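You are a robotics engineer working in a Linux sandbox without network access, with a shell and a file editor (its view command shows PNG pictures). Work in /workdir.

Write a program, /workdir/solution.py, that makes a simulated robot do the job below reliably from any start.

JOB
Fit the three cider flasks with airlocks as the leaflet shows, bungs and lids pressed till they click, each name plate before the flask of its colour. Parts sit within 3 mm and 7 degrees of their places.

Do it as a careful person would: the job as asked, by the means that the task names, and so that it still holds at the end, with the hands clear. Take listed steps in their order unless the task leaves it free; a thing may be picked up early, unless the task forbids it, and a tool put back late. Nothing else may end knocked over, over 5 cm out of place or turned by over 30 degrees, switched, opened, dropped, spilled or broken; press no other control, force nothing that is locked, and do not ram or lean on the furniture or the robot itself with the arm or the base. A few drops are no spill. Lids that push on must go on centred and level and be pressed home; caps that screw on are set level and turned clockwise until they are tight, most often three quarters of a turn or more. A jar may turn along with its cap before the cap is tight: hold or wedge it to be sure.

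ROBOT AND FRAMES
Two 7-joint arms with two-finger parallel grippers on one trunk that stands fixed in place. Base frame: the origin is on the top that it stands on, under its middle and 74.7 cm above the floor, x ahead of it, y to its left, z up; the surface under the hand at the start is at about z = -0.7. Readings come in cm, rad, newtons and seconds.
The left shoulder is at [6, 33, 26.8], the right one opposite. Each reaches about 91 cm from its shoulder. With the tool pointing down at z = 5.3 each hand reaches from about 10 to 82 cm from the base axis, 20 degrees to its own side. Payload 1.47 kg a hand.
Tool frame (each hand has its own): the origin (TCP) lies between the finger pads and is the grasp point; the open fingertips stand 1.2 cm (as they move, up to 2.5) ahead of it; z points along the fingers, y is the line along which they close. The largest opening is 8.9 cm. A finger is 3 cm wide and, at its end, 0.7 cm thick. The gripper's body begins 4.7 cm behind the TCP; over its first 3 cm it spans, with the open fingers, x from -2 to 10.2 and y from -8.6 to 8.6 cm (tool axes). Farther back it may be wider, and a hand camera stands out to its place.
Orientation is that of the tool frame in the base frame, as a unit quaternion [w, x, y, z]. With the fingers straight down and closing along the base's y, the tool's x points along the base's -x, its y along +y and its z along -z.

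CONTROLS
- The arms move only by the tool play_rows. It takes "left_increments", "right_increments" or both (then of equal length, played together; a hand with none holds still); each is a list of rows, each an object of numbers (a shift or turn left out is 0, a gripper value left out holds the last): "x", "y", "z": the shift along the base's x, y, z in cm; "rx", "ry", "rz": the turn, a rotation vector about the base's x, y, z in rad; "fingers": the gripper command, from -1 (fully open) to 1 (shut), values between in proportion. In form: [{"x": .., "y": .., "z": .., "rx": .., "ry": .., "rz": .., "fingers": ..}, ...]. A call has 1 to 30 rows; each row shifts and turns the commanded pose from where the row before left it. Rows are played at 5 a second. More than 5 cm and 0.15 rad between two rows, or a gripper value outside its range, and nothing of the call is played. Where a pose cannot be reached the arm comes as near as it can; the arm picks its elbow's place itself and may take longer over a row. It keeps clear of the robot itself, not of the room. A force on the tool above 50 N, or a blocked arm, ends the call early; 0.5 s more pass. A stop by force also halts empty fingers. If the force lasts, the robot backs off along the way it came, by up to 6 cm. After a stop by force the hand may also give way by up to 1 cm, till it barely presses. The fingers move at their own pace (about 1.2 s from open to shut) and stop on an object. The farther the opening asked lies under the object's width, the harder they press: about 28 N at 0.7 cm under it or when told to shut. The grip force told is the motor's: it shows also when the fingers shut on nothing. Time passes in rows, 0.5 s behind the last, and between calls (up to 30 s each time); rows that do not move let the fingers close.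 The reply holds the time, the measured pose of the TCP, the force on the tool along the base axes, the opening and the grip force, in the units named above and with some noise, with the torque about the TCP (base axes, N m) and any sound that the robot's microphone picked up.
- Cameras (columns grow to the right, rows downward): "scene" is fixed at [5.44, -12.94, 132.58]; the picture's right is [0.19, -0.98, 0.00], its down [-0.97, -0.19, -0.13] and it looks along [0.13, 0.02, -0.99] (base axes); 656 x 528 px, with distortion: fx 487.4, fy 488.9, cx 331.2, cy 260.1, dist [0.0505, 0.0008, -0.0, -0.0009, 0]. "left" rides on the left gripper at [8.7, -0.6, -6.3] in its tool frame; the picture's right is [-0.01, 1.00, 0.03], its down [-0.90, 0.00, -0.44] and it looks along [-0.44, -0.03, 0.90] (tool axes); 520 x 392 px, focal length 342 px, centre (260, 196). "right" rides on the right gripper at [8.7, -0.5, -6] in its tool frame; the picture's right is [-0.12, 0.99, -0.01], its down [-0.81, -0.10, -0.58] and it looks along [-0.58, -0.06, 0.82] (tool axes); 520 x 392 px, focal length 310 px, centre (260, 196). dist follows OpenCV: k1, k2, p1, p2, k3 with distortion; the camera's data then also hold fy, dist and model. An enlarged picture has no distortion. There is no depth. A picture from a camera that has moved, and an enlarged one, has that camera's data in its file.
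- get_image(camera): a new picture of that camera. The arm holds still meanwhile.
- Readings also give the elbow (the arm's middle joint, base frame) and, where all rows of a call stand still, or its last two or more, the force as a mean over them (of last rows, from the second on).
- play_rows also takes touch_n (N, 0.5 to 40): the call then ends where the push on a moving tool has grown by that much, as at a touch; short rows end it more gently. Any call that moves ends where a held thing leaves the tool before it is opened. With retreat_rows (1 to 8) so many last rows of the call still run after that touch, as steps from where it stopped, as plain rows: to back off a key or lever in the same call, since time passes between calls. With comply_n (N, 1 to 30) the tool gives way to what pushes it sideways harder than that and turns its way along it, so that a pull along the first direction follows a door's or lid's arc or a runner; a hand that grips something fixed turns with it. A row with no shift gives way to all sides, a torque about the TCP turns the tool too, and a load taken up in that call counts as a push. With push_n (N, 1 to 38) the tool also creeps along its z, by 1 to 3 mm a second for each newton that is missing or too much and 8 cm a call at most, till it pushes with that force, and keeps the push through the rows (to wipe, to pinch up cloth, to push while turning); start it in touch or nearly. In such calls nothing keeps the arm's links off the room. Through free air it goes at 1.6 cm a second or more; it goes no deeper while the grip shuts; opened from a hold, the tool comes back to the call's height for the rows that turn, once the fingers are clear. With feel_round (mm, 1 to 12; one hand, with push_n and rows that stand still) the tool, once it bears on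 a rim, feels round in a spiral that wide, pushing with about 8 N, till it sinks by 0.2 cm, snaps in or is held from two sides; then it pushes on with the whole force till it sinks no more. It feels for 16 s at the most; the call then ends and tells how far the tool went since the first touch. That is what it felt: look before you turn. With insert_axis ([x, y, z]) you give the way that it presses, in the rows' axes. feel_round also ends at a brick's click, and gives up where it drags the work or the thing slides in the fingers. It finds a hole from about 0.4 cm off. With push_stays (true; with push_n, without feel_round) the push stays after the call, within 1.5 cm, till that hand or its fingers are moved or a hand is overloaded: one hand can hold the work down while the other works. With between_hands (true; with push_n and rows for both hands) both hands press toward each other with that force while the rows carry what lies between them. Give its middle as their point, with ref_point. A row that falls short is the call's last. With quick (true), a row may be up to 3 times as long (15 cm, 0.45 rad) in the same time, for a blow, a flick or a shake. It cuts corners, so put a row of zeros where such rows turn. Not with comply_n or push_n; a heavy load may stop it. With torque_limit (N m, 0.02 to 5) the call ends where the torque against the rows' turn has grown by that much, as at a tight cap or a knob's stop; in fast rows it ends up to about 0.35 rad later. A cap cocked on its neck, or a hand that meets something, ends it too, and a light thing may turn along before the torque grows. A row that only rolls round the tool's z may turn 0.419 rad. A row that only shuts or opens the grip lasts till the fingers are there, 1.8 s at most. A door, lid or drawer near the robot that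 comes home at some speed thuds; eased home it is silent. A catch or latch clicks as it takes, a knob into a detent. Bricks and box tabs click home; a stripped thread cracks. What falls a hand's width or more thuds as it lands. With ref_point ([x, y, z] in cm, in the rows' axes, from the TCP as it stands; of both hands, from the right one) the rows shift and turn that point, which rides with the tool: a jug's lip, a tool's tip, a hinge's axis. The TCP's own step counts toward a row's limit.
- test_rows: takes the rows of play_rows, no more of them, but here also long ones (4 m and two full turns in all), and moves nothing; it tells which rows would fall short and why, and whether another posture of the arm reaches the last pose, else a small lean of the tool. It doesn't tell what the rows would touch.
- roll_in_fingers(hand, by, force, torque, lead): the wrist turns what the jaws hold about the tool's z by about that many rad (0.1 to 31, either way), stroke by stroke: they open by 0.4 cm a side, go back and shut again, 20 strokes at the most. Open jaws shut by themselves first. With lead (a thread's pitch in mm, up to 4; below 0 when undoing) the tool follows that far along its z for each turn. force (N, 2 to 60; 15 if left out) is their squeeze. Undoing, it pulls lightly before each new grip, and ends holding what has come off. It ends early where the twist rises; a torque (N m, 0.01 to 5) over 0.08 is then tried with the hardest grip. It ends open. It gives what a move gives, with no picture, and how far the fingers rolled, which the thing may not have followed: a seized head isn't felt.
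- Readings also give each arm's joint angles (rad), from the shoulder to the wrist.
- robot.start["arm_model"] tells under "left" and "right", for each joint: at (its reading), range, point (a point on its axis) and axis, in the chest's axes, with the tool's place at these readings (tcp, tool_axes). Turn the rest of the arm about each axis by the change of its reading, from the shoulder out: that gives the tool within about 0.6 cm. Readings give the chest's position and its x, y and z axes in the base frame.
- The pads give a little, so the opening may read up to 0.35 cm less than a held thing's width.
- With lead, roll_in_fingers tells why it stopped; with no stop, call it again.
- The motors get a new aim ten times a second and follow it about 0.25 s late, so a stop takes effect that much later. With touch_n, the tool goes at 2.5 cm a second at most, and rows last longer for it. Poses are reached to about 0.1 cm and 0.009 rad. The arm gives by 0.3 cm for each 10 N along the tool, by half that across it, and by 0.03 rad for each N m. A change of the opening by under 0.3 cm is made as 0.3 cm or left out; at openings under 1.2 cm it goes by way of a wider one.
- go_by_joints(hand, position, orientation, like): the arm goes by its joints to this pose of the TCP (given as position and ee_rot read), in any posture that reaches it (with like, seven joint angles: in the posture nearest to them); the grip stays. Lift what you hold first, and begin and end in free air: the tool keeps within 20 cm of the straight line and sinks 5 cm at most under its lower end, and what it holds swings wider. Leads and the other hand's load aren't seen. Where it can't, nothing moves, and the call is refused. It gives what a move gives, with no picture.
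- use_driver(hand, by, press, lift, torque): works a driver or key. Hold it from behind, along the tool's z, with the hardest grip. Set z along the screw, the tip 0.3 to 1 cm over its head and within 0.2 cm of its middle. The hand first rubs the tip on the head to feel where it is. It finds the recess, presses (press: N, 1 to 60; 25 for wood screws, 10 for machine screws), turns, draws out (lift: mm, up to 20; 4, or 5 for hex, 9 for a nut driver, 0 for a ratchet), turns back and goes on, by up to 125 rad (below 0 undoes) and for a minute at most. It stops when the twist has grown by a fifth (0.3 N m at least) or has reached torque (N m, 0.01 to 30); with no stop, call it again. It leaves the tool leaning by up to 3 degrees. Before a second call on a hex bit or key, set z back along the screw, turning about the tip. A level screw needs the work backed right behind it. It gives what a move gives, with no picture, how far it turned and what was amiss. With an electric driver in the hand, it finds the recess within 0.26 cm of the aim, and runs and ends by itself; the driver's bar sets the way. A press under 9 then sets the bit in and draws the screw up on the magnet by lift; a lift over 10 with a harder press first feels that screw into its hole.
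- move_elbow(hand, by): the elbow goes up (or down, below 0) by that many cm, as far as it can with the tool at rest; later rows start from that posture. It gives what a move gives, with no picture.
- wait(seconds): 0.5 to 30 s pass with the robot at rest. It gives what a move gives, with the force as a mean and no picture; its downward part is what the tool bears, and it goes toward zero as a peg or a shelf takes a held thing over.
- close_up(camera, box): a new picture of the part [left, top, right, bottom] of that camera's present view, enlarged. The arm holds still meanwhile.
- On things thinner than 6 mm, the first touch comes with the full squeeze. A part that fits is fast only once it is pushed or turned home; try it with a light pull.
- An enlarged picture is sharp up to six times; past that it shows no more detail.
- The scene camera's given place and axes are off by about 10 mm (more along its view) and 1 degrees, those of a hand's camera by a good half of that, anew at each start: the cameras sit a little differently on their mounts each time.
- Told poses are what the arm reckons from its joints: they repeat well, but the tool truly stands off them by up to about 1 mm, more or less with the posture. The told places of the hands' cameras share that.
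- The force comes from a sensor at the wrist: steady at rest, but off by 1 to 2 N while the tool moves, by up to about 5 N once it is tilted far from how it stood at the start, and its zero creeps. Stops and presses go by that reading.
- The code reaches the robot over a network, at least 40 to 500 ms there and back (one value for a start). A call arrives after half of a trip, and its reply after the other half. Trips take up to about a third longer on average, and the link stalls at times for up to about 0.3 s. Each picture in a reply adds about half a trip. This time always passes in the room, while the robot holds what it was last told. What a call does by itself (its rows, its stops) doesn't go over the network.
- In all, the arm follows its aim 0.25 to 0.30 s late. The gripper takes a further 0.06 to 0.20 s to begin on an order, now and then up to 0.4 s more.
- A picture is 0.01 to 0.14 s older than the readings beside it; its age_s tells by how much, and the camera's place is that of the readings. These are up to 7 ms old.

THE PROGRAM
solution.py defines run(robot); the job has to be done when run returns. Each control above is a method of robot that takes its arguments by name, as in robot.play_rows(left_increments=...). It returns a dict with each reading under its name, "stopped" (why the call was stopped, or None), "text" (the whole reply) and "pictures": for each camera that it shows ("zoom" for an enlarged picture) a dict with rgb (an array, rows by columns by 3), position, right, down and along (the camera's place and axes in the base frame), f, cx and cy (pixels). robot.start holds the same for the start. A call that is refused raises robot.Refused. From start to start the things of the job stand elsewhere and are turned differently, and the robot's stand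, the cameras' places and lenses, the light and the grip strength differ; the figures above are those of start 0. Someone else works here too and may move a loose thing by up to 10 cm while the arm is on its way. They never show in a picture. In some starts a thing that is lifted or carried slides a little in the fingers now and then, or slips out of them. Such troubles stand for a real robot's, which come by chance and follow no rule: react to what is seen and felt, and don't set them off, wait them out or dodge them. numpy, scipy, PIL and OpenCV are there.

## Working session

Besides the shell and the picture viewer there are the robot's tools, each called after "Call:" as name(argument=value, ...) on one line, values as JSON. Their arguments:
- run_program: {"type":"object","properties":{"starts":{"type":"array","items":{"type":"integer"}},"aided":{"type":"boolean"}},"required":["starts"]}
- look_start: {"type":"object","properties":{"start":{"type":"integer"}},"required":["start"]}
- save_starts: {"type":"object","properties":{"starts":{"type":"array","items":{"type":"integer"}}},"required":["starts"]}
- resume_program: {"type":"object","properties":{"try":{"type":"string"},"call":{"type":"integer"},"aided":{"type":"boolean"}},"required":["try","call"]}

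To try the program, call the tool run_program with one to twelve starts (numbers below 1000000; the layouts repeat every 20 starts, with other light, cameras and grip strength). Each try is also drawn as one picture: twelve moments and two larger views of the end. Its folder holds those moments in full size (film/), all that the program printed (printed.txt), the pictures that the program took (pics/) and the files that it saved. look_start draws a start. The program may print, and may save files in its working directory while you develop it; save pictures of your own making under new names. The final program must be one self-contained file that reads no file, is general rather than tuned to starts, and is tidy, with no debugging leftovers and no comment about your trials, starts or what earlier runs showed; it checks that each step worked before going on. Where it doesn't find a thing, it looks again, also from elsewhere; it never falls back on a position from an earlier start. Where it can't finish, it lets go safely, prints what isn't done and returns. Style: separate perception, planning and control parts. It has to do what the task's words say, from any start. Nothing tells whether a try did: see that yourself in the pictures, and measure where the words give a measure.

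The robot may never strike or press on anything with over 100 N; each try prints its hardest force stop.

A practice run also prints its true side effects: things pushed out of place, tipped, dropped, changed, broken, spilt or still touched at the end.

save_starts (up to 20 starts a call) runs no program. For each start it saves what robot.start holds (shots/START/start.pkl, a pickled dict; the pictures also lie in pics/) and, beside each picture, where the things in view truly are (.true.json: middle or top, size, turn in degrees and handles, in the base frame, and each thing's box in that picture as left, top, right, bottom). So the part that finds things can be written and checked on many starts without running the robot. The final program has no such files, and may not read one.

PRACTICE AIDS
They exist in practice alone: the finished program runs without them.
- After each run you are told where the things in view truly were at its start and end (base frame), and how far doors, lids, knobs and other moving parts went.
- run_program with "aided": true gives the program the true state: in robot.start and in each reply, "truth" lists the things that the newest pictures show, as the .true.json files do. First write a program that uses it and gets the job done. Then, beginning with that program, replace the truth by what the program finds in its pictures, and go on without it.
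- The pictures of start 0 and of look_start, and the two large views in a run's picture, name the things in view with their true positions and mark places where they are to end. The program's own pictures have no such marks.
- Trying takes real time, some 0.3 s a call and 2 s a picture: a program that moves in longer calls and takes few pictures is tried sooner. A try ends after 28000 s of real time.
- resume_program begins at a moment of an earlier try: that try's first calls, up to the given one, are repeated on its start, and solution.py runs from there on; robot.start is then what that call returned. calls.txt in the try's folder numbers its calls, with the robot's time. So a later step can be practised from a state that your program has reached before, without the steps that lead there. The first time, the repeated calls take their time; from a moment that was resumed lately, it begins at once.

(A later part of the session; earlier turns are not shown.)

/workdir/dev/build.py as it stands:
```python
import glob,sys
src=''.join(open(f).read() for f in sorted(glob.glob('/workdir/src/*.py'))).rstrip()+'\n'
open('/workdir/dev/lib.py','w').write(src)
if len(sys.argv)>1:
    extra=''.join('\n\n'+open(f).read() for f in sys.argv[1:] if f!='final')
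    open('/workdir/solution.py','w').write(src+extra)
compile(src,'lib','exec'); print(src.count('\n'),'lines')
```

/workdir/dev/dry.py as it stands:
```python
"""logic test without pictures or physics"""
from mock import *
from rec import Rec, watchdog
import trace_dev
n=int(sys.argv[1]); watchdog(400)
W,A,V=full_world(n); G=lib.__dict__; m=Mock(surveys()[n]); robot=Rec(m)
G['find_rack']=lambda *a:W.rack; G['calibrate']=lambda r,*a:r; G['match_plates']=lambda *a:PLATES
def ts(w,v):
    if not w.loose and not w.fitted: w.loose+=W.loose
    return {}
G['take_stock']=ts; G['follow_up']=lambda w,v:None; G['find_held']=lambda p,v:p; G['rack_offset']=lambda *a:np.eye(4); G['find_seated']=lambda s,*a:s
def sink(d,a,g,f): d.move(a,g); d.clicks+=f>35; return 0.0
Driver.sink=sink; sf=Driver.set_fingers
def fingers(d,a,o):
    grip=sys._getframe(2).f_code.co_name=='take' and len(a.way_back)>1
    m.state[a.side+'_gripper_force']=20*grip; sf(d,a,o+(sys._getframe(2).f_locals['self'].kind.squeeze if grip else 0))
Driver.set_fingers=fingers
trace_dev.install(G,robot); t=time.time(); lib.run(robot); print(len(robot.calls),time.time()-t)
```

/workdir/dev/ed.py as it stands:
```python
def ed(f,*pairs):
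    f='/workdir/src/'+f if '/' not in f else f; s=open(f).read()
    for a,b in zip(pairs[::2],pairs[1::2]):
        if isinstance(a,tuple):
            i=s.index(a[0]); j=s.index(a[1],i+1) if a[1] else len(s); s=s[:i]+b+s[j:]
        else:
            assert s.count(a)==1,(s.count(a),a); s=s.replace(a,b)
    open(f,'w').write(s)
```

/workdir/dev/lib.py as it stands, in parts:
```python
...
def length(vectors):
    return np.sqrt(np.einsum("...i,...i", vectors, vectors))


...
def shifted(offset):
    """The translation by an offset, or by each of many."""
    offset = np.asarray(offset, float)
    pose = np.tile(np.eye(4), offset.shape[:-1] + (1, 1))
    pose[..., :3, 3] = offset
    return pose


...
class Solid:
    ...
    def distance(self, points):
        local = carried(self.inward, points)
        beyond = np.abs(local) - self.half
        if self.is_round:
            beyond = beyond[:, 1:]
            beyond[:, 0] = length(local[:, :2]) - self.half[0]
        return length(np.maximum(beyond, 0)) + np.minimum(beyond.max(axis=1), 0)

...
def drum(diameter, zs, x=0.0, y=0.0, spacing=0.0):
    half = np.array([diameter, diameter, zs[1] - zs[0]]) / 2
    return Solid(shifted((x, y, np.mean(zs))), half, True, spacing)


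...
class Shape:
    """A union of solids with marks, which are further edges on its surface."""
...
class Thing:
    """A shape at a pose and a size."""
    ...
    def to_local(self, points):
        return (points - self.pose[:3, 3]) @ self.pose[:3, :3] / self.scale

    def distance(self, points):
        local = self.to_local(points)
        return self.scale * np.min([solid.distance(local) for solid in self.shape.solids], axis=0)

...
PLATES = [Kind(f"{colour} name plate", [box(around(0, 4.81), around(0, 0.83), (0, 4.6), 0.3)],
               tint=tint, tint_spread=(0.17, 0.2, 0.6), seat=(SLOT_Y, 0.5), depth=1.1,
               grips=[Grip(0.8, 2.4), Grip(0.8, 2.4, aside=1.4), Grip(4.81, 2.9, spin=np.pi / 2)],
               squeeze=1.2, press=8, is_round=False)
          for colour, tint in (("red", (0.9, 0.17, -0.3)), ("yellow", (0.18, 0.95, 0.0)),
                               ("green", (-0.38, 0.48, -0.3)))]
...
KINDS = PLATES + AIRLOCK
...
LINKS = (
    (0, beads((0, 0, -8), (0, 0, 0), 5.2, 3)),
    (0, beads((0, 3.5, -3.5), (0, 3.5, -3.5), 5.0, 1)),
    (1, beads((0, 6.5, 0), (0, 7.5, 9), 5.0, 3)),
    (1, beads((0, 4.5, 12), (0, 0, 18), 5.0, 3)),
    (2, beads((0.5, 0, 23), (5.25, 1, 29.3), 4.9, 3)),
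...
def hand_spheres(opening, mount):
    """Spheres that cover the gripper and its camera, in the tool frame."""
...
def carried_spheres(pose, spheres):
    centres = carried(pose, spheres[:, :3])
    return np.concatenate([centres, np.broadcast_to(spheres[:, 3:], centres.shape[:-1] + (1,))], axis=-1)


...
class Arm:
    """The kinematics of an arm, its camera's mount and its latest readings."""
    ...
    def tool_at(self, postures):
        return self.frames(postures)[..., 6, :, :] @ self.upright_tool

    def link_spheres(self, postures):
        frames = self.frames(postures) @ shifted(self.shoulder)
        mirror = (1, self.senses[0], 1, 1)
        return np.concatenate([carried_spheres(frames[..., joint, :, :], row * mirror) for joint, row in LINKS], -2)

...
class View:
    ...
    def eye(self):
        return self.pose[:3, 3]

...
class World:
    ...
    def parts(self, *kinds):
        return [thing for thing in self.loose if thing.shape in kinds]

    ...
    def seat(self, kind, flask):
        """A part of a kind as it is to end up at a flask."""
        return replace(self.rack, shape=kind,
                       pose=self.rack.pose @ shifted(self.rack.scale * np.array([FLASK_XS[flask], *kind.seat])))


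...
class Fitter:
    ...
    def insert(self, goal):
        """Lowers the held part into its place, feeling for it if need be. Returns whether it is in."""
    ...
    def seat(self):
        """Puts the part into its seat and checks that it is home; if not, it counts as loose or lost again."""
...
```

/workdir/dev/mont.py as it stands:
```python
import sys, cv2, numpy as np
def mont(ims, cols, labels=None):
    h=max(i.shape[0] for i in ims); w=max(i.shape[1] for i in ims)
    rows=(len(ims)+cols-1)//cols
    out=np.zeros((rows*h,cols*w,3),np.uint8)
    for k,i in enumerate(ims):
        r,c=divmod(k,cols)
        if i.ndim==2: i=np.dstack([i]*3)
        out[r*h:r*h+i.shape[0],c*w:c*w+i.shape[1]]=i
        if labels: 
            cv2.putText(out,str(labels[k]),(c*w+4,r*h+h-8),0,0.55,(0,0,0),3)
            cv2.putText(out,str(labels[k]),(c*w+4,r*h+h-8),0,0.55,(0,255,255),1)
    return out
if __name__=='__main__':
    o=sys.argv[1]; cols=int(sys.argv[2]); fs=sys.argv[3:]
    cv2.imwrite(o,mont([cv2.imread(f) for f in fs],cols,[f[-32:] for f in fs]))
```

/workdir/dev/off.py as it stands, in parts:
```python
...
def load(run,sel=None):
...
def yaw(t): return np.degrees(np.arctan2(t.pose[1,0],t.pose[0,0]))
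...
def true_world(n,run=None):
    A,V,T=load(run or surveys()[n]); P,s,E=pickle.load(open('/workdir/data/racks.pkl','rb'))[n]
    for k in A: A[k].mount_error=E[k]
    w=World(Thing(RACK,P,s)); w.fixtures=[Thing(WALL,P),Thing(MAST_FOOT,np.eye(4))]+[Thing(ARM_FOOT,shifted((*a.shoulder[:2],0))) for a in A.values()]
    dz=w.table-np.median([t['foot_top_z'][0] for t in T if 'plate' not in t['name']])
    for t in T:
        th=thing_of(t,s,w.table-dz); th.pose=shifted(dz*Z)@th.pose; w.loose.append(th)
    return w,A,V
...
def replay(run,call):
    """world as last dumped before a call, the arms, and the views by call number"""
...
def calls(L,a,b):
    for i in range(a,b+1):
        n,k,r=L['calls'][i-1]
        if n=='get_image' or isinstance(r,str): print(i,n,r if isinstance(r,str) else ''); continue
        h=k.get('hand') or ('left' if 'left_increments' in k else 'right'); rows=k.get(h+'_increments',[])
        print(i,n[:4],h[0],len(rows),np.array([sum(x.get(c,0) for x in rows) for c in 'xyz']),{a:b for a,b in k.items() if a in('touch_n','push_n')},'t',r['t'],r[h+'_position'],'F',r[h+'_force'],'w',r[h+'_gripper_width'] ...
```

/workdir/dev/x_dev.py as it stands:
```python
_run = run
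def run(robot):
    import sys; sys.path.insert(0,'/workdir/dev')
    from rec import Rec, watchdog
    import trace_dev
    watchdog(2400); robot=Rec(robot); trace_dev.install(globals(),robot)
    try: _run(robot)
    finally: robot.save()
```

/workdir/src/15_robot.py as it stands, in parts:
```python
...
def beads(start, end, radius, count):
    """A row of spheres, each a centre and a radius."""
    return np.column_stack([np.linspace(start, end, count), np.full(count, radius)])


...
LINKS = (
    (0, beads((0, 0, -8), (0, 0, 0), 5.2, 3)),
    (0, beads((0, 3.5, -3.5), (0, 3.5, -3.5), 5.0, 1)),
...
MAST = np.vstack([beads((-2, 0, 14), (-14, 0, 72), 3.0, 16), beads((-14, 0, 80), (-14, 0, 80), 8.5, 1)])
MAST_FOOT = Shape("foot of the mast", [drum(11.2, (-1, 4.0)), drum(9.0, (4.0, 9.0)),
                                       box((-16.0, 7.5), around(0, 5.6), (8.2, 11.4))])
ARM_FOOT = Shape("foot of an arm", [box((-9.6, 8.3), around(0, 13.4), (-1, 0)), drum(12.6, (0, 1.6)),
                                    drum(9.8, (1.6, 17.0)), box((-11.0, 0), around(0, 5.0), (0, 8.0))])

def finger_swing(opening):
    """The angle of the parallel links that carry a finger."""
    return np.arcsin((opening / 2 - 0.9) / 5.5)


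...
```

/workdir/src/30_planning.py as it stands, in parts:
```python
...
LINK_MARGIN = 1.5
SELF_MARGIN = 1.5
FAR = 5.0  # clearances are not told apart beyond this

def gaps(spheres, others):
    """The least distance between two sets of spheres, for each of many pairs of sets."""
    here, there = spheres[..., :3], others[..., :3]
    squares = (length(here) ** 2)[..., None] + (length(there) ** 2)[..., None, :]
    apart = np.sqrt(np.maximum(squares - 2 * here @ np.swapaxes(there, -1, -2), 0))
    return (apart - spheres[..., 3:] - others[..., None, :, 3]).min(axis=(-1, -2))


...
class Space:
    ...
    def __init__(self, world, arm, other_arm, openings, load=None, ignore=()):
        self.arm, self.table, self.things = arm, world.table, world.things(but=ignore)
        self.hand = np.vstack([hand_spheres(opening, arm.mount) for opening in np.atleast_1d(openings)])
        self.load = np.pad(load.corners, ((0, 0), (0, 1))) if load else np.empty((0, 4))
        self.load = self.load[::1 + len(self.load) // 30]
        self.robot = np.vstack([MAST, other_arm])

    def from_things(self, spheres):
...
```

```bash
cd /workdir && cat > dev/selfdata.py <<'E'
from off import *
st,O=pickle.load(open('/workdir/runs/017_start98/self.pkl','rb')); A={s:Arm(s,st) for s in('left','right')}; D=pickle.load(open('/workdir/data/self.pkl','rb'))
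joints = np.concatenate([[joint] * len(row) for joint, row in LINKS])
HIT=[]; FREE=[]
for d in D:
    if d['k']>3 and len(d['Q'])>=min(d['k'],26)-1:
        FREE+=[(d['side'],q) for q in d['Q'][:-1][::-2]]
        if d['why'] and 'body' in d['why']:
            f=np.clip(1-d['short']/length((d['P'][-1]-d['P'][-2])[:3,3]),-.5,1); HIT.append((d['side'],d['Q'][-2]+f*(d['Q'][-1]-d['Q'][-2])))
E
cat > tmp/t2.py <<'E'
import sys; sys.path.insert(0,'/workdir/dev')
from selfdata import *
out=[]
for s,q in HIT:
    a=A[s]; T=a.tool_at(q); H0=hand_spheres(8.88,a.mount); H=carried_spheres(T,H0); LK=a.link_spheres(q)
    b=min(A.values(),key=lambda b:length((b.shoulder-T[:3,3])[:2])); c=b.shoulder*(1,1,0)
    if length((c-T[:3,3])[:2])>length(T[:2,3]): continue
    S=np.vstack([H,LK[joints>3]]); g=length((S[:,:3]-c)[:,:2])-S[:,3]+10*(S[:,2]>30); i=g.argmin(); p=S[i,:3]-c
    out.append((np.degrees(np.arctan2(p[1],p[0])),f"{s[0]}{b.side[0]} brg {np.degrees(np.arctan2(p[1],p[0])):4.0f} J1 {np.degrees(q[0]*a.senses[0]):4.0f} z {p[2]:4.1f} gap {g[i]:.1f} {H0[i] if i<len(H0) else i-len(H0)} J4 {q[3]:.1f}"))
out=[o for _,o in sorted(out)]; print(len(out)); print('\n'.join(out[::2]))
E
python tmp/t2.py
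```

```text
242
rr brg -147 J1   -1 z 40.2 gap 7.6 1 J4 3.3
ll brg -141 J1  -28 z 23.2 gap 12.1 [ 1.2  -4.79  0.86  0.37] J4 2.7
rl brg -124 J1   52 z 14.0 gap 7.3 [ 0.   -7.04 -4.89  0.9 ] J4 2.0
rr brg -112 J1  -45 z 28.7 gap 8.0 6 J4 3.2
ll brg -106 J1  -24 z 23.0 gap 8.7 [ 1.2  -4.79  0.86  0.37] J4 2.8
rr brg -104 J1  -42 z 27.7 gap 8.5 6 J4 3.1
rr brg -103 J1  -46 z 27.7 gap 8.6 6 J4 3.1
ll brg  -91 J1  -59 z 29.9 gap 7.4 [-3.7  0.  -9.5  2.1] J4 2.9
rr brg  -90 J1   18 z 15.4 gap 4.8 [10.37  0.61 -7.72  2.5 ] J4 2.9
rr brg  -86 J1  -41 z 10.8 gap 7.1 [ 0.   -7.04 -4.89  0.9 ] J4 3.0
rr brg  -81 J1  -37 z 29.5 gap 8.3 [-3.7  0.  -9.5  2.1] J4 3.0
rr brg  -80 J1  -49 z 11.8 gap 6.9 [1.2  4.79 0.86 0.37] J4 2.7
rl brg  -73 J1   58 z  1.0 gap 5.8 [-1.2  -4.79  0.86  0.37] J4 1.6
rr brg  -72 J1   48 z 13.0 gap 7.0 [ 1.2  -4.79  0.86  0.37] J4 2.7
rl brg  -71 J1   70 z 11.2 gap 7.1 [ 0.   -7.04 -4.89  0.9 ] J4 2.1
rl brg  -70 J1   71 z  4.6 gap 7.5 [-1.2  -4.79  0.86  0.37] J4 2.2
rl brg  -70 J1   57 z 11.0 gap 6.4 [ 1.2  -4.79  0.86  0.37] J4 1.8
rr brg  -69 J1   -4 z 13.4 gap 7.3 [ 1.2  -4.79  0.86  0.37] J4 2.7
rr brg  -68 J1  -18 z  6.9 gap 7.4 [ 1.2  -4.79  0.86  0.37] J4 2.8
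rr brg  -66 J1  -11 z 27.7 gap 8.6 6 J4 3.1
rl brg  -65 J1   70 z 15.6 gap 4.1 [10.37  0.61 -7.72  2.5 ] J4 2.1
ll brg  -64 J1  -39 z  8.7 gap 7.4 [-1.2   4.79  0.86  0.37] J4 2.8
rr brg  -64 J1  -37 z 27.4 gap 7.9 [ 0.   -7.88 -7.39  0.8 ] J4 2.9
rr brg  -62 J1  -29 z  6.7 gap 7.6 [-1.2  -4.79  0.86  0.37] J4 2.8
rr brg  -62 J1   -8 z 29.8 gap 8.0 6 J4 3.2
rr brg  -61 J1  -32 z 17.7 gap 6.3 [10.37  0.61 -7.72  2.5 ] J4 3.1
rl brg  -59 J1   69 z 11.4 gap 4.3 [10.37  0.61 -7.72  2.5 ] J4 1.8
rr brg  -57 J1  -45 z  4.9 gap 7.9 [-1.2   4.79  0.86  0.37] J4 2.9
rl brg  -57 J1   56 z 15.6 gap 6.4 [ 0.   -7.04 -4.89  0.9 ] J4 2.1
rr brg  -56 J1  -11 z 10.3 gap 7.2 [-1.2   4.79  0.86  0.37] J4 3.0
rr brg  -55 J1    5 z 21.4 gap 6.7 [1.2  4.79 0.86 0.37] J4 2.7
rl brg  -54 J1   71 z 10.5 gap 7.5 [ 0.   -7.88 -7.39  0.8 ] J4 2.0
rr brg  -52 J1  -45 z 17.4 gap 7.4 [ 0.   -7.88 -7.39  0.8 ] J4 3.2
ll brg  -49 J1  -73 z 17.9 gap 6.7 [1.2  4.79 0.86 0.37] J4 2.8
rr brg  -48 J1  -28 z 29.8 gap 5.6 6 J4 3.3
rr brg  -47 J1  -34 z  7.2 gap 8.0 [-1.2   4.79  0.86  0.37] J4 3.0
rr brg  -46 J1   -8 z  2.0 gap 7.2 [-1.2   4.79  0.86  0.37] J4 2.8
rr brg  -45 J1    4 z  6.7 gap 8.1 [-1.2   4.79  0.86  0.37] J4 2.7
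rr brg  -43 J1   17 z 27.7 gap 8.2 6 J4 3.2
rl brg  -42 J1   62 z  6.6 gap 8.1 [-1.2   4.79  0.86  0.37] J4 1.8
rl brg  -41 J1   57 z  6.3 gap 8.0 [-1.2   4.79  0.86  0.37] J4 1.8
rr brg  -39 J1  -31 z 29.7 gap 6.9 6 J4 3.2
rr brg  -36 J1   21 z 11.4 gap 8.3 [ 0.   -7.04 -4.89  0.9 ] J4 3.1
rr brg  -36 J1  -49 z 21.6 gap 8.3 [-1.2  -4.79  0.86  0.37] J4 2.9
rr brg  -34 J1  -15 z 18.7 gap 7.0 [ 0.    7.88 -7.39  0.8 ] J4 3.1
rr brg  -33 J1   -5 z 29.7 gap 7.3 6 J4 3.2
rr brg  -30 J1  -29 z 17.4 gap 7.3 [ 0.    7.88 -7.39  0.8 ] J4 3.2
rr brg  -29 J1  -25 z 29.0 gap 7.0 [ 0.    7.88 -7.39  0.8 ] J4 2.8
rr brg  -28 J1   10 z 19.2 gap 5.1 [10.37  0.61 -7.72  2.5 ] J4 2.9
rl brg  -28 J1   74 z 12.3 gap 8.2 [ 0.   -7.04 -4.89  0.9 ] J4 2.1
rl brg  -26 J1   67 z 14.7 gap 6.1 [10.37  0.61 -7.72  2.5 ] J4 2.2
ll brg  -26 J1  -27 z 15.3 gap 7.5 [ 0.    7.04 -4.89  0.9 ] J4 3.1
rr brg  -25 J1    5 z 28.6 gap 4.4 [10.37  0.61 -7.72  2.5 ] J4 2.8
ll brg  -22 J1  -35 z 24.6 gap 5.7 [ 0.    7.88 -7.39  0.8 ] J4 3.0
rr brg  -19 J1    0 z  7.0 gap 8.6 [-1.2   4.79  0.86  0.37] J4 3.0
rl brg  -19 J1   66 z 12.7 gap 6.2 [10.37  0.61 -7.72  2.5 ] J4 1.9
rr brg  -17 J1   -9 z  7.4 gap 8.6 [-1.2   4.79  0.86  0.37] J4 2.6
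rr brg  -17 J1  -17 z 17.4 gap 7.4 [ 0.    7.88 -7.39  0.8 ] J4 3.2
rr brg  -15 J1   31 z  7.0 gap 8.4 [ 0.   -7.04 -4.89  0.9 ] J4 2.8
rr brg  -14 J1   21 z 27.3 gap 7.9 [ 0.   -7.88 -7.39  0.8 ] J4 2.9
ll brg  -11 J1  -11 z 27.7 gap 8.6 4 J4 3.1
rr brg  -10 J1   -7 z 15.3 gap 8.5 [-3.7  0.  -9.5  2.1] J4 3.1
rr brg   -9 J1  -10 z  6.5 gap 8.7 [1.2  4.79 0.86 0.37] J4 2.7
rr brg   -6 J1    2 z  6.3 gap 7.1 [10.37  0.61 -7.72  2.5 ] J4 2.9
rr brg   -4 J1   14 z 18.8 gap 7.2 [ 1.2  -4.79  0.86  0.37] J4 2.8
rr brg   -4 J1  -20 z 23.2 gap 6.1 [ 0.    7.88 -7.39  0.8 ] J4 3.1
rr brg   -4 J1   14 z 10.5 gap 7.5 [ 0.   -7.04 -4.89  0.9 ] J4 3.0
rr brg   -1 J1  -18 z  6.7 gap 8.6 [1.2  4.79 0.86 0.37] J4 2.7
rr brg   -1 J1   -4 z 24.4 gap 6.2 [ 0.   -7.88 -7.39  0.8 ] J4 3.1
rr brg    1 J1   14 z 12.4 gap 7.5 [ 1.2  -4.79  0.86  0.37] J4 2.8
rr brg    1 J1  -24 z 46.7 gap 7.0 0 J4 3.1
ll brg    1 J1  -10 z 23.7 gap 6.2 [ 0.   -7.88 -7.39  0.8 ] J4 3.1
rr brg    2 J1  -25 z 27.7 gap 7.7 [ 0.    7.88 -7.39  0.8 ] J4 2.9
rr brg    4 J1    4 z 27.7 gap 6.2 [10.37  0.61 -7.72  2.5 ] J4 2.9
rr brg    5 J1   19 z 17.2 gap 6.5 [10.37  0.61 -7.72  2.5 ] J4 3.0
ll brg    6 J1  -37 z  3.6 gap 8.7 [1.2  4.79 0.86 0.37] J4 2.9
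rr brg    7 J1   -5 z  7.4 gap 8.7 [ 0.    5.14 -0.29  0.7 ] J4 3.0
rr brg    8 J1   46 z 21.4 gap 6.2 [ 0.   -7.88 -7.39  0.8 ] J4 3.2
rr brg    8 J1   12 z 29.8 gap 6.0 5 J4 3.2
rr brg   10 J1  -13 z 22.3 gap 6.7 [ 0.    7.88 -7.39  0.8 ] J4 3.0
rr brg   13 J1   34 z 17.4 gap 7.4 [ 0.   -7.88 -7.39  0.8 ] J4 3.2
rr brg   17 J1   32 z 29.0 gap 5.9 [10.37  0.61 -7.72  2.5 ] J4 2.9
rr brg   17 J1   20 z  4.7 gap 8.6 [ 1.2  -4.79  0.86  0.37] J4 2.9
lr brg   19 J1  -64 z 15.0 gap 5.2 [10.07  0.64 -8.17  2.5 ] J4 1.3
rr brg   22 J1    2 z 27.7 gap 6.1 [10.37  0.61 -7.72  2.5 ] J4 3.0
rr brg   26 J1   20 z  5.1 gap 8.4 [-1.2  -4.79  0.86  0.37] J4 3.1
rr brg   30 J1   -1 z  6.7 gap 8.3 [1.2  4.79 0.86 0.37] J4 2.6
rr brg   32 J1   26 z 28.5 gap 7.7 6 J4 3.2
rr brg   33 J1   31 z 29.5 gap 6.7 [-3.7  0.  -9.5  2.1] J4 3.0
ll brg   35 J1  -30 z 21.0 gap 7.5 [1.2  4.79 0.86 0.37] J4 2.7
rr brg   35 J1    8 z  3.2 gap 7.9 [-1.2  -4.79  0.86  0.37] J4 3.1
rr brg   36 J1   15 z 27.7 gap 5.3 4 J4 3.2
lr brg   37 J1  -67 z 13.2 gap 5.2 [10.07  0.64 -8.17  2.5 ] J4 2.0
rr brg   39 J1   31 z 23.7 gap 6.1 [ 0.    7.88 -7.39  0.8 ] J4 3.1
rr brg   40 J1   -8 z 26.3 gap 8.7 6 J4 3.2
rr brg   43 J1   21 z 11.8 gap 7.8 [ 0.    7.04 -4.89  0.9 ] J4 3.1
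rr brg   43 J1   10 z 29.7 gap 5.9 [ 0.    7.88 -7.39  0.8 ] J4 2.9
rr brg   45 J1   34 z  8.9 gap 8.1 [-1.2   4.79  0.86  0.37] J4 2.8
rr brg   46 J1    4 z 19.0 gap 5.0 [10.37  0.61 -7.72  2.5 ] J4 3.1
rr brg   48 J1    4 z 21.4 gap 4.7 [10.37  0.61 -7.72  2.5 ] J4 2.8
ll brg   50 J1  -53 z  4.1 gap 7.8 [1.2  4.79 0.86 0.37] J4 2.6
rr brg   50 J1   48 z 28.7 gap 5.5 5 J4 3.3
rr brg   55 J1   15 z  7.6 gap 8.3 [ 0.    5.14 -0.29  0.7 ] J4 3.0
rr brg   55 J1   12 z 27.7 gap 5.9 4 J4 3.1
rr brg   56 J1   13 z 27.7 gap 5.8 4 J4 3.1
rr brg   57 J1    2 z 19.9 gap 4.8 [10.37  0.61 -7.72  2.5 ] J4 3.0
rr brg   58 J1    8 z 28.0 gap 6.9 [ 0.    7.04 -4.89  0.9 ] J4 2.8
lr brg   62 J1  -54 z  2.3 gap 17.1 [-1.2  -4.79  0.86  0.37] J4 2.4
lr brg   63 J1  -63 z  7.9 gap 7.6 [-1.2   4.79  0.86  0.37] J4 2.1
rr brg   68 J1  -11 z 15.9 gap 7.1 [10.37  0.61 -7.72  2.5 ] J4 2.7
lr brg   69 J1  -69 z 11.2 gap 5.6 [10.07  0.64 -8.17  2.5 ] J4 1.8
rr brg   71 J1   35 z 29.3 gap 5.9 4 J4 3.2
rr brg   75 J1   45 z 12.1 gap 7.3 [ 0.    7.88 -7.39  0.8 ] J4 3.2
ll brg   82 J1  -16 z 36.9 gap 8.5 3 J4 3.2
rr brg   85 J1   -4 z 14.4 gap 7.9 [10.37  0.61 -7.72  2.5 ] J4 2.8
rr brg   87 J1   51 z 14.2 gap 6.6 [ 0.   -7.88 -7.39  0.8 ] J4 3.2
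rr brg   89 J1   34 z 19.6 gap 6.5 [ 0.   -7.88 -7.39  0.8 ] J4 3.1
rr brg   91 J1    9 z 17.4 gap 9.5 [10.37  0.61 -7.72  2.5 ] J4 2.8
lr brg   93 J1   26 z  4.2 gap 9.1 [-1.2  -4.79  0.86  0.37] J4 2.2
rr brg   97 J1   42 z 24.0 gap 6.8 [-1.2  -4.79 -0.1   0.37] J4 2.8
rr brg  105 J1   52 z 24.3 gap 7.6 [ -3.7   0.  -10.3   2.1] J4 3.1
```

```bash
cd /workdir && cat > tmp/t2.py <<'E'
import sys; sys.path.insert(0,'/workdir/dev')
from off import *
for n in range(20):
    w,A,V=true_world(n); o=[]
    for t in [w.seat(PLATES[i],i) for i in range(3)]+w.parts(*KINDS):
        for a in A.values():
            p=(t.middle-a.shoulder)[:2]
            if length(p)<17:
                o.append(f"{'SEAT ' if t not in w.loose else ''}{t.shape.name[:6]} {a.side[0]} r{length(p):.1f} b{np.degrees(np.arctan2(p[1],p[0])):.0f}"+(f" loc{(t.to_local(a.shoulder)*t.scale)[:2]}" if t not in w.loose else ''))
    print(n,round(w.table,2),round(yaw(w.rack)),o)
E
python tmp/t2.py
```

```text
0 -0.65 -80 ['cup l r15.4 b-66', 'cup l r14.7 b-16']
1 -0.84 -149 ['bung l r16.6 b-138']
2 -0.54 -86 ['SEAT yellow r r12.2 b17 loc[  2.88 -11.85]', 'SEAT green  r r15.1 b-35 loc[ -9.41 -11.85]']
3 -0.13 -95 ['SEAT yellow r r13.4 b3 loc[  1.99 -13.26]', 'SEAT green  r r16.6 b-42 loc[-10.   -13.26]']
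4 -0.42 -87 []
5 -0.72 -98 ['SEAT yellow r r7.3 b18 loc[ 3.22 -6.57]', 'SEAT green  r r11.7 b-64 loc[-9.67 -6.57]']
6 -0.33 -83 []
7 -0.89 -78 []
8 -0.31 -94 ['cup l r13.9 b-66']
9 -0.2 -55 ['cup l r14.0 b-103', 'bell l r16.8 b-37']
10 -0.5 180 ['lid r r14.4 b71']
11 -0.05 178 ['bung r r15.4 b93']
12 -0.4 -78 []
13 -0.72 -86 ['SEAT red na l r16.9 b9 loc[  1.47 -16.88]']
14 -0.6 -82 []
15 -0.31 -83 []
16 -0.7 -101 ['SEAT red na r r15.0 b60 loc[14.13 -5.01]', 'SEAT yellow r r5.3 b7 loc[ 1.65 -5.01]', 'SEAT green  r r11.9 b-76 loc[-10.83  -5.01]']
17 -1.04 -80 ['cup r r14.8 b39']
18 -0.13 -82 []
19 -0.84 -99 ['SEAT yellow r r14.4 b7 loc[  3.97 -13.84]', 'SEAT green  r r16.3 b-41 loc[ -8.6  -13.84]', 'cup r r16.7 b69']
```

```bash
cd /workdir
python - <<'E'
import sys; sys.path.insert(0,'dev')
from ed import ed
ed('15_robot.py',
"""

def finger_swing""","""# The robot lets no hand come nearer to the foot of an arm than this.
ARM_GUARD = Shape("guard", [drum(13.4, (-1, 10.5), x=1.9), drum(14.7, (-1, 19.0))])


def finger_swing""")
ed('30_planning.py',
"SELF_MARGIN = 1.5\n","SELF_MARGIN = 3.2  # the robot stops an arm that comes nearer to itself\n",
"""        self.robot = np.vstack([MAST, other_arm])
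""","""        self.robot = np.vstack([MAST - (0, 0, 0, SELF_MARGIN - LINK_MARGIN), other_arm])
        self.things += [Thing(ARM_GUARD, thing.pose) for thing in self.things if thing.shape is ARM_FOOT]
""")
E
cat dev/plan_test.py dev/par.sh; python - <<'E'
import sys; sys.path.insert(0,'/workdir/dev')
from selfdata import *
from collections import defaultdict
R=defaultdict(list); Fr=defaultdict(list)
def pairs(s,q):
    a=A[s]; T=a.tool_at(q); H=carried_spheres(T,hand_spheres(8.88,a.mount)); LK=a.link_spheres(q); g={}
    parts={'fing':H[:44],'body':H[44:50],'cam':H[50:],'L4':LK[joints==4],'L5':LK[joints==5]}
    for n,S in parts.items():
        for j in range(5 if n[0]!='L' else 3): g[n,j]=gaps(S,LK[joints==j])
        g[n,'guard']=2.5+min((Thing(Shape("guard", [drum(13.4, (-1, 10.5), x=1.9), drum(14.7, (-1, 19.0))]),shifted(b.shoulder*(1,1,0))).distance(S[:,:3])-S[:,3]).min() for b in A.values())
        g[n,'mast']=3+min(gaps(S,MAST),(Thing(MAST_FOOT,np.eye(4)).distance(S[:,:3])-S[:,3]).min())
    return g
for s,q in FREE[::2]:
    for k,v in pairs(s,q).items(): Fr[k].append(v)
for s,q in HIT:
    g=pairs(s,q); g={k:v+2*(k[0]=='cam') for k,v in g.items()}; k=min(g,key=g.get); R[k].append(g[k]-2*(k[0]=='cam'))
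for k in sorted(R,key=str): print(k,len(R[k]),np.percentile(R[k],[10,50,75,90,100]),'free min',np.percentile(Fr[k],[0,.5,2]))
E
```

```text
from off import *
for n in map(int,sys.argv[1:]):
    w,A,V=full_world(n); arms=list(A.values()); out=[]; t0=time.time()
    for kinds in (PLATES,[BUNG]*3,[CUP]*3,[BELL]*3,[LID]*3):
        for i in ((1,0,2) if kinds is PLATES else (0,1,2)):
            k=kinds[i]; s=w.seat(k,i); o=''
            for _ in range(3):
                T=next_transfer(w,arms,s) if w.parts(k) else None
                o+='--' if not T else f"{'B'*(T.part.shape is not k)}{T.pick.arm.side[0]}{tilt(T.grasp)}{'' if k.is_round else 'ef'[int(T.grasp.width<2)]}"
                if not T: break
                T.pick.arm.posture=T.place.entry_posture; b=arms[T.pick.arm is arms[0]]; b.posture=b.parking
                if T.seat: w.loose.remove(T.part); w.fitted[k,i]=s; break
                T.part.pose=T.place.goal@inverse(T.grasp.pose); o+='>'
            out.append(o)
        out.append('|')
    print(n,' '.join(out),'%.0fs'%(time.time()-t0),flush=True)
#!/bin/bash
# dev/par.sh script : runs the script on layouts 0-9 and 10-19 in parallel
export OMP_NUM_THREADS=1 OPENBLAS_NUM_THREADS=1
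timeout 560 python "$@" 0 1 2 3 4 5 6 7 8 9 > /workdir/tmp/p1.txt 2>&1 &
timeout 560 python "$@" 10 11 12 13 14 15 16 17 18 19 > /workdir/tmp/p2.txt 2>&1; wait; cat /workdir/tmp/p1.txt /workdir/tmp/p2.txt
('L4', 'mast') 3 [-2.87 -0.96  1.4   2.81  3.75] free min [-3.35  2.34  9.71]
('L4', 0) 12 [-1.02  0.6   1.24  1.71  2.88] free min [-1.73 -0.05  2.  ]
('L4', 1) 27 [-3.06 -0.4   0.9   1.58  2.23] free min [-5.14 -1.9   0.85]
('L5', 'guard') 1 [0.76 0.76 0.76 0.76 0.76] free min [0.6  6.4  8.21]
('L5', 'mast') 1 [-0.83 -0.83 -0.83 -0.83 -0.83] free min [-0.83  3.51  6.58]
('L5', 0) 24 [0.66 2.25 3.13 3.31 3.48] free min [-0.09  0.6   2.  ]
('body', 'mast') 9 [0.42 1.1  1.87 2.36 2.38] free min [0.53 2.35 4.07]
('body', 0) 4 [1.99 2.26 2.67 3.1  3.39] free min [0.92 3.26 4.77]
('body', 1) 4 [0.1  1.76 1.97 2.03 2.07] free min [-0.84  3.65  5.7 ]
('cam', 'guard') 13 [-0.7   0.48  1.2   1.74  2.07] free min [-0.66  1.15  4.08]
('cam', 'mast') 7 [0.02 1.04 1.77 1.92 2.02] free min [-0.59  2.3   4.25]
('cam', 0) 13 [-0.51  0.04  0.46  1.03  1.18] free min [-1.62  0.34  3.25]
('cam', 1) 3 [-4.51 -0.58  0.25  0.74  1.07] free min [-3.87 -0.05  4.71]
('fing', 'guard') 104 [1.85 2.49 2.62 2.66 2.86] free min [-0.13  1.97  2.8 ]
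('fing', 'mast') 98 [0.78 1.95 2.56 2.9  3.36] free min [0.13 1.19 2.25]
('fing', 0) 39 [0.42 1.68 1.96 2.68 3.1 ] free min [-0.84  1.32  2.82]
('fing', 1) 6 [-1.69 -0.47  0.3   1.07  1.64] free min [-2.61  1.41  4.34]
```

```bash
cd /workdir && python - <<'E'
import sys; sys.path.insert(0,'dev')
from ed import ed
ed('15_robot.py',"(0, beads((0, 0, -8), (0, 0, 0), 5.2, 3)),","(0, beads((0, 0, -8), (0, 0, -4), 5.2, 2)),\n    (0, beads((0, 0, 0), (0, 0, 0), 6.2, 1)),",
"drum(13.4, (-1, 10.5), x=1.9), drum(14.7,","drum(13.5, (-1, 10.5), x=1.9), drum(14.8,")
ed('30_planning.py',"SELF_MARGIN = 3.2 ","SELF_MARGIN = 2.5 ")
ed('dev/plan_test.py',"((1,0,2) if kinds is PLATES else (0,1,2))","(1,0,2)")
E
python dev/build.py; dev/par.sh dev/plan_test.py
```

```text
2038 lines
0 r0e r0e r0e | l0 l0 r0 | r30 r0 r0 | r0 r0 r0 | r0 r0 r0 | 13s
1 l23e l15e r0e | l-15 l15 r-15 | l-45 l-45 l0 | l0 l0 l15 | l0 l0 l0 | 12s
2 r38f r-45f r-45f | r15 r0 r15 | l0 l-75 r15 | r-15 r0 r15 | r15 r0 r15 | 21s
3 r38f r38f r-52f | l-30 r0 r0 | l-45 r0 r0 | r15 r0 r0 | l-15 l0 r15 | 19s
4 r38f r0e r-38f | r0 r0 r0 | r0 l0 r0 | r0 r0 r0 | r0 r15 r0 | 11s
5 -- r38f r-60f | r-30 l0 r30 | r15 l0 r15 | r15 r15 r15 | r15 l0 r15 | 23s
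6 r0e r0e r0e | r0 r0 r0 | l0 l0 l-30 | r0 r0 r0 | r0 r0 r0 | 13s
7 r0e r0e r0e | r0 r0 r0 | l-60 r0 r0 | r0 r15 r0 | r0 r0 r0 | 14s
8 r0e r0e r8e | l0 r0 r0 | l0 l0 r-15 | r-15 r0 r0 | r15 l0 l0 | 11s
9 r0e r0e r0e | r0 r0 r0 | l-30 l0 r0 | r0 l0 r0 | r0 r0 r0 | 11s
10 r0e r-38f r8e | l0 l0 l15 | l-45 r0 r0 | l-15 r0 r-15 | r0 l0 l-15 | 28s
11 r0e l38f r0e | l0 l15 l-30 | l0 l0 l0 | l-45 r-15 r-15 | r0 r0 l15 | 19s
12 r38f r0e r38f | l0 l0 r0 | r0 l0 r0 | r0 r0 r0 | r0 r0 r0 | 14s
13 r0e l-38f l0e | l0 l0 l0 | l0 l0 l0 | l0 l0 l0 | l0 l0 r0 | 11s
14 r0e r0e r0e | l-15 r0 r0 | l15 r0 r0 | r0 r0 r0 | r0 r0 r0 | 11s
15 r38f r-38f r38f | l-15 r0 r0 | r-15 r0 r0 | r0 r0 r0 | r15 r15 r0 | 19s
16 -- r38f r38f | r-30 r15 r15 | r15 l0 r15 | r15 l0 r15 | r30 r15 r15 | 29s
17 r38f r0e r38f | l0 l0 r0 | r0 l0 l15 | l0 r0 r0 | r0 r0 r15 | 12s
18 r0e r0e r0e | r0 r0 r0 | l0 l0 r0 | r-15 r0 r0 | r0 r0 r0 | 11s
19 r38f r38f r38f | l15 l0 r0 | r-15 r0 r-30 | r0 r0 r15 | r15 r0 r0 | 19s
```

```bash
cd /workdir && ls && wc -l src/*
```

```text
data
dev
pics
runs
shots
solution.py
src
start0
tmp
   93 src/00_head.py
  281 src/10_models.py
  201 src/15_robot.py
  261 src/20_perception.py
  157 src/25_finding.py
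  171 src/27_parts.py
   51 src/28_near.py
  393 src/30_planning.py
  430 src/40_control.py
 2038 total
```

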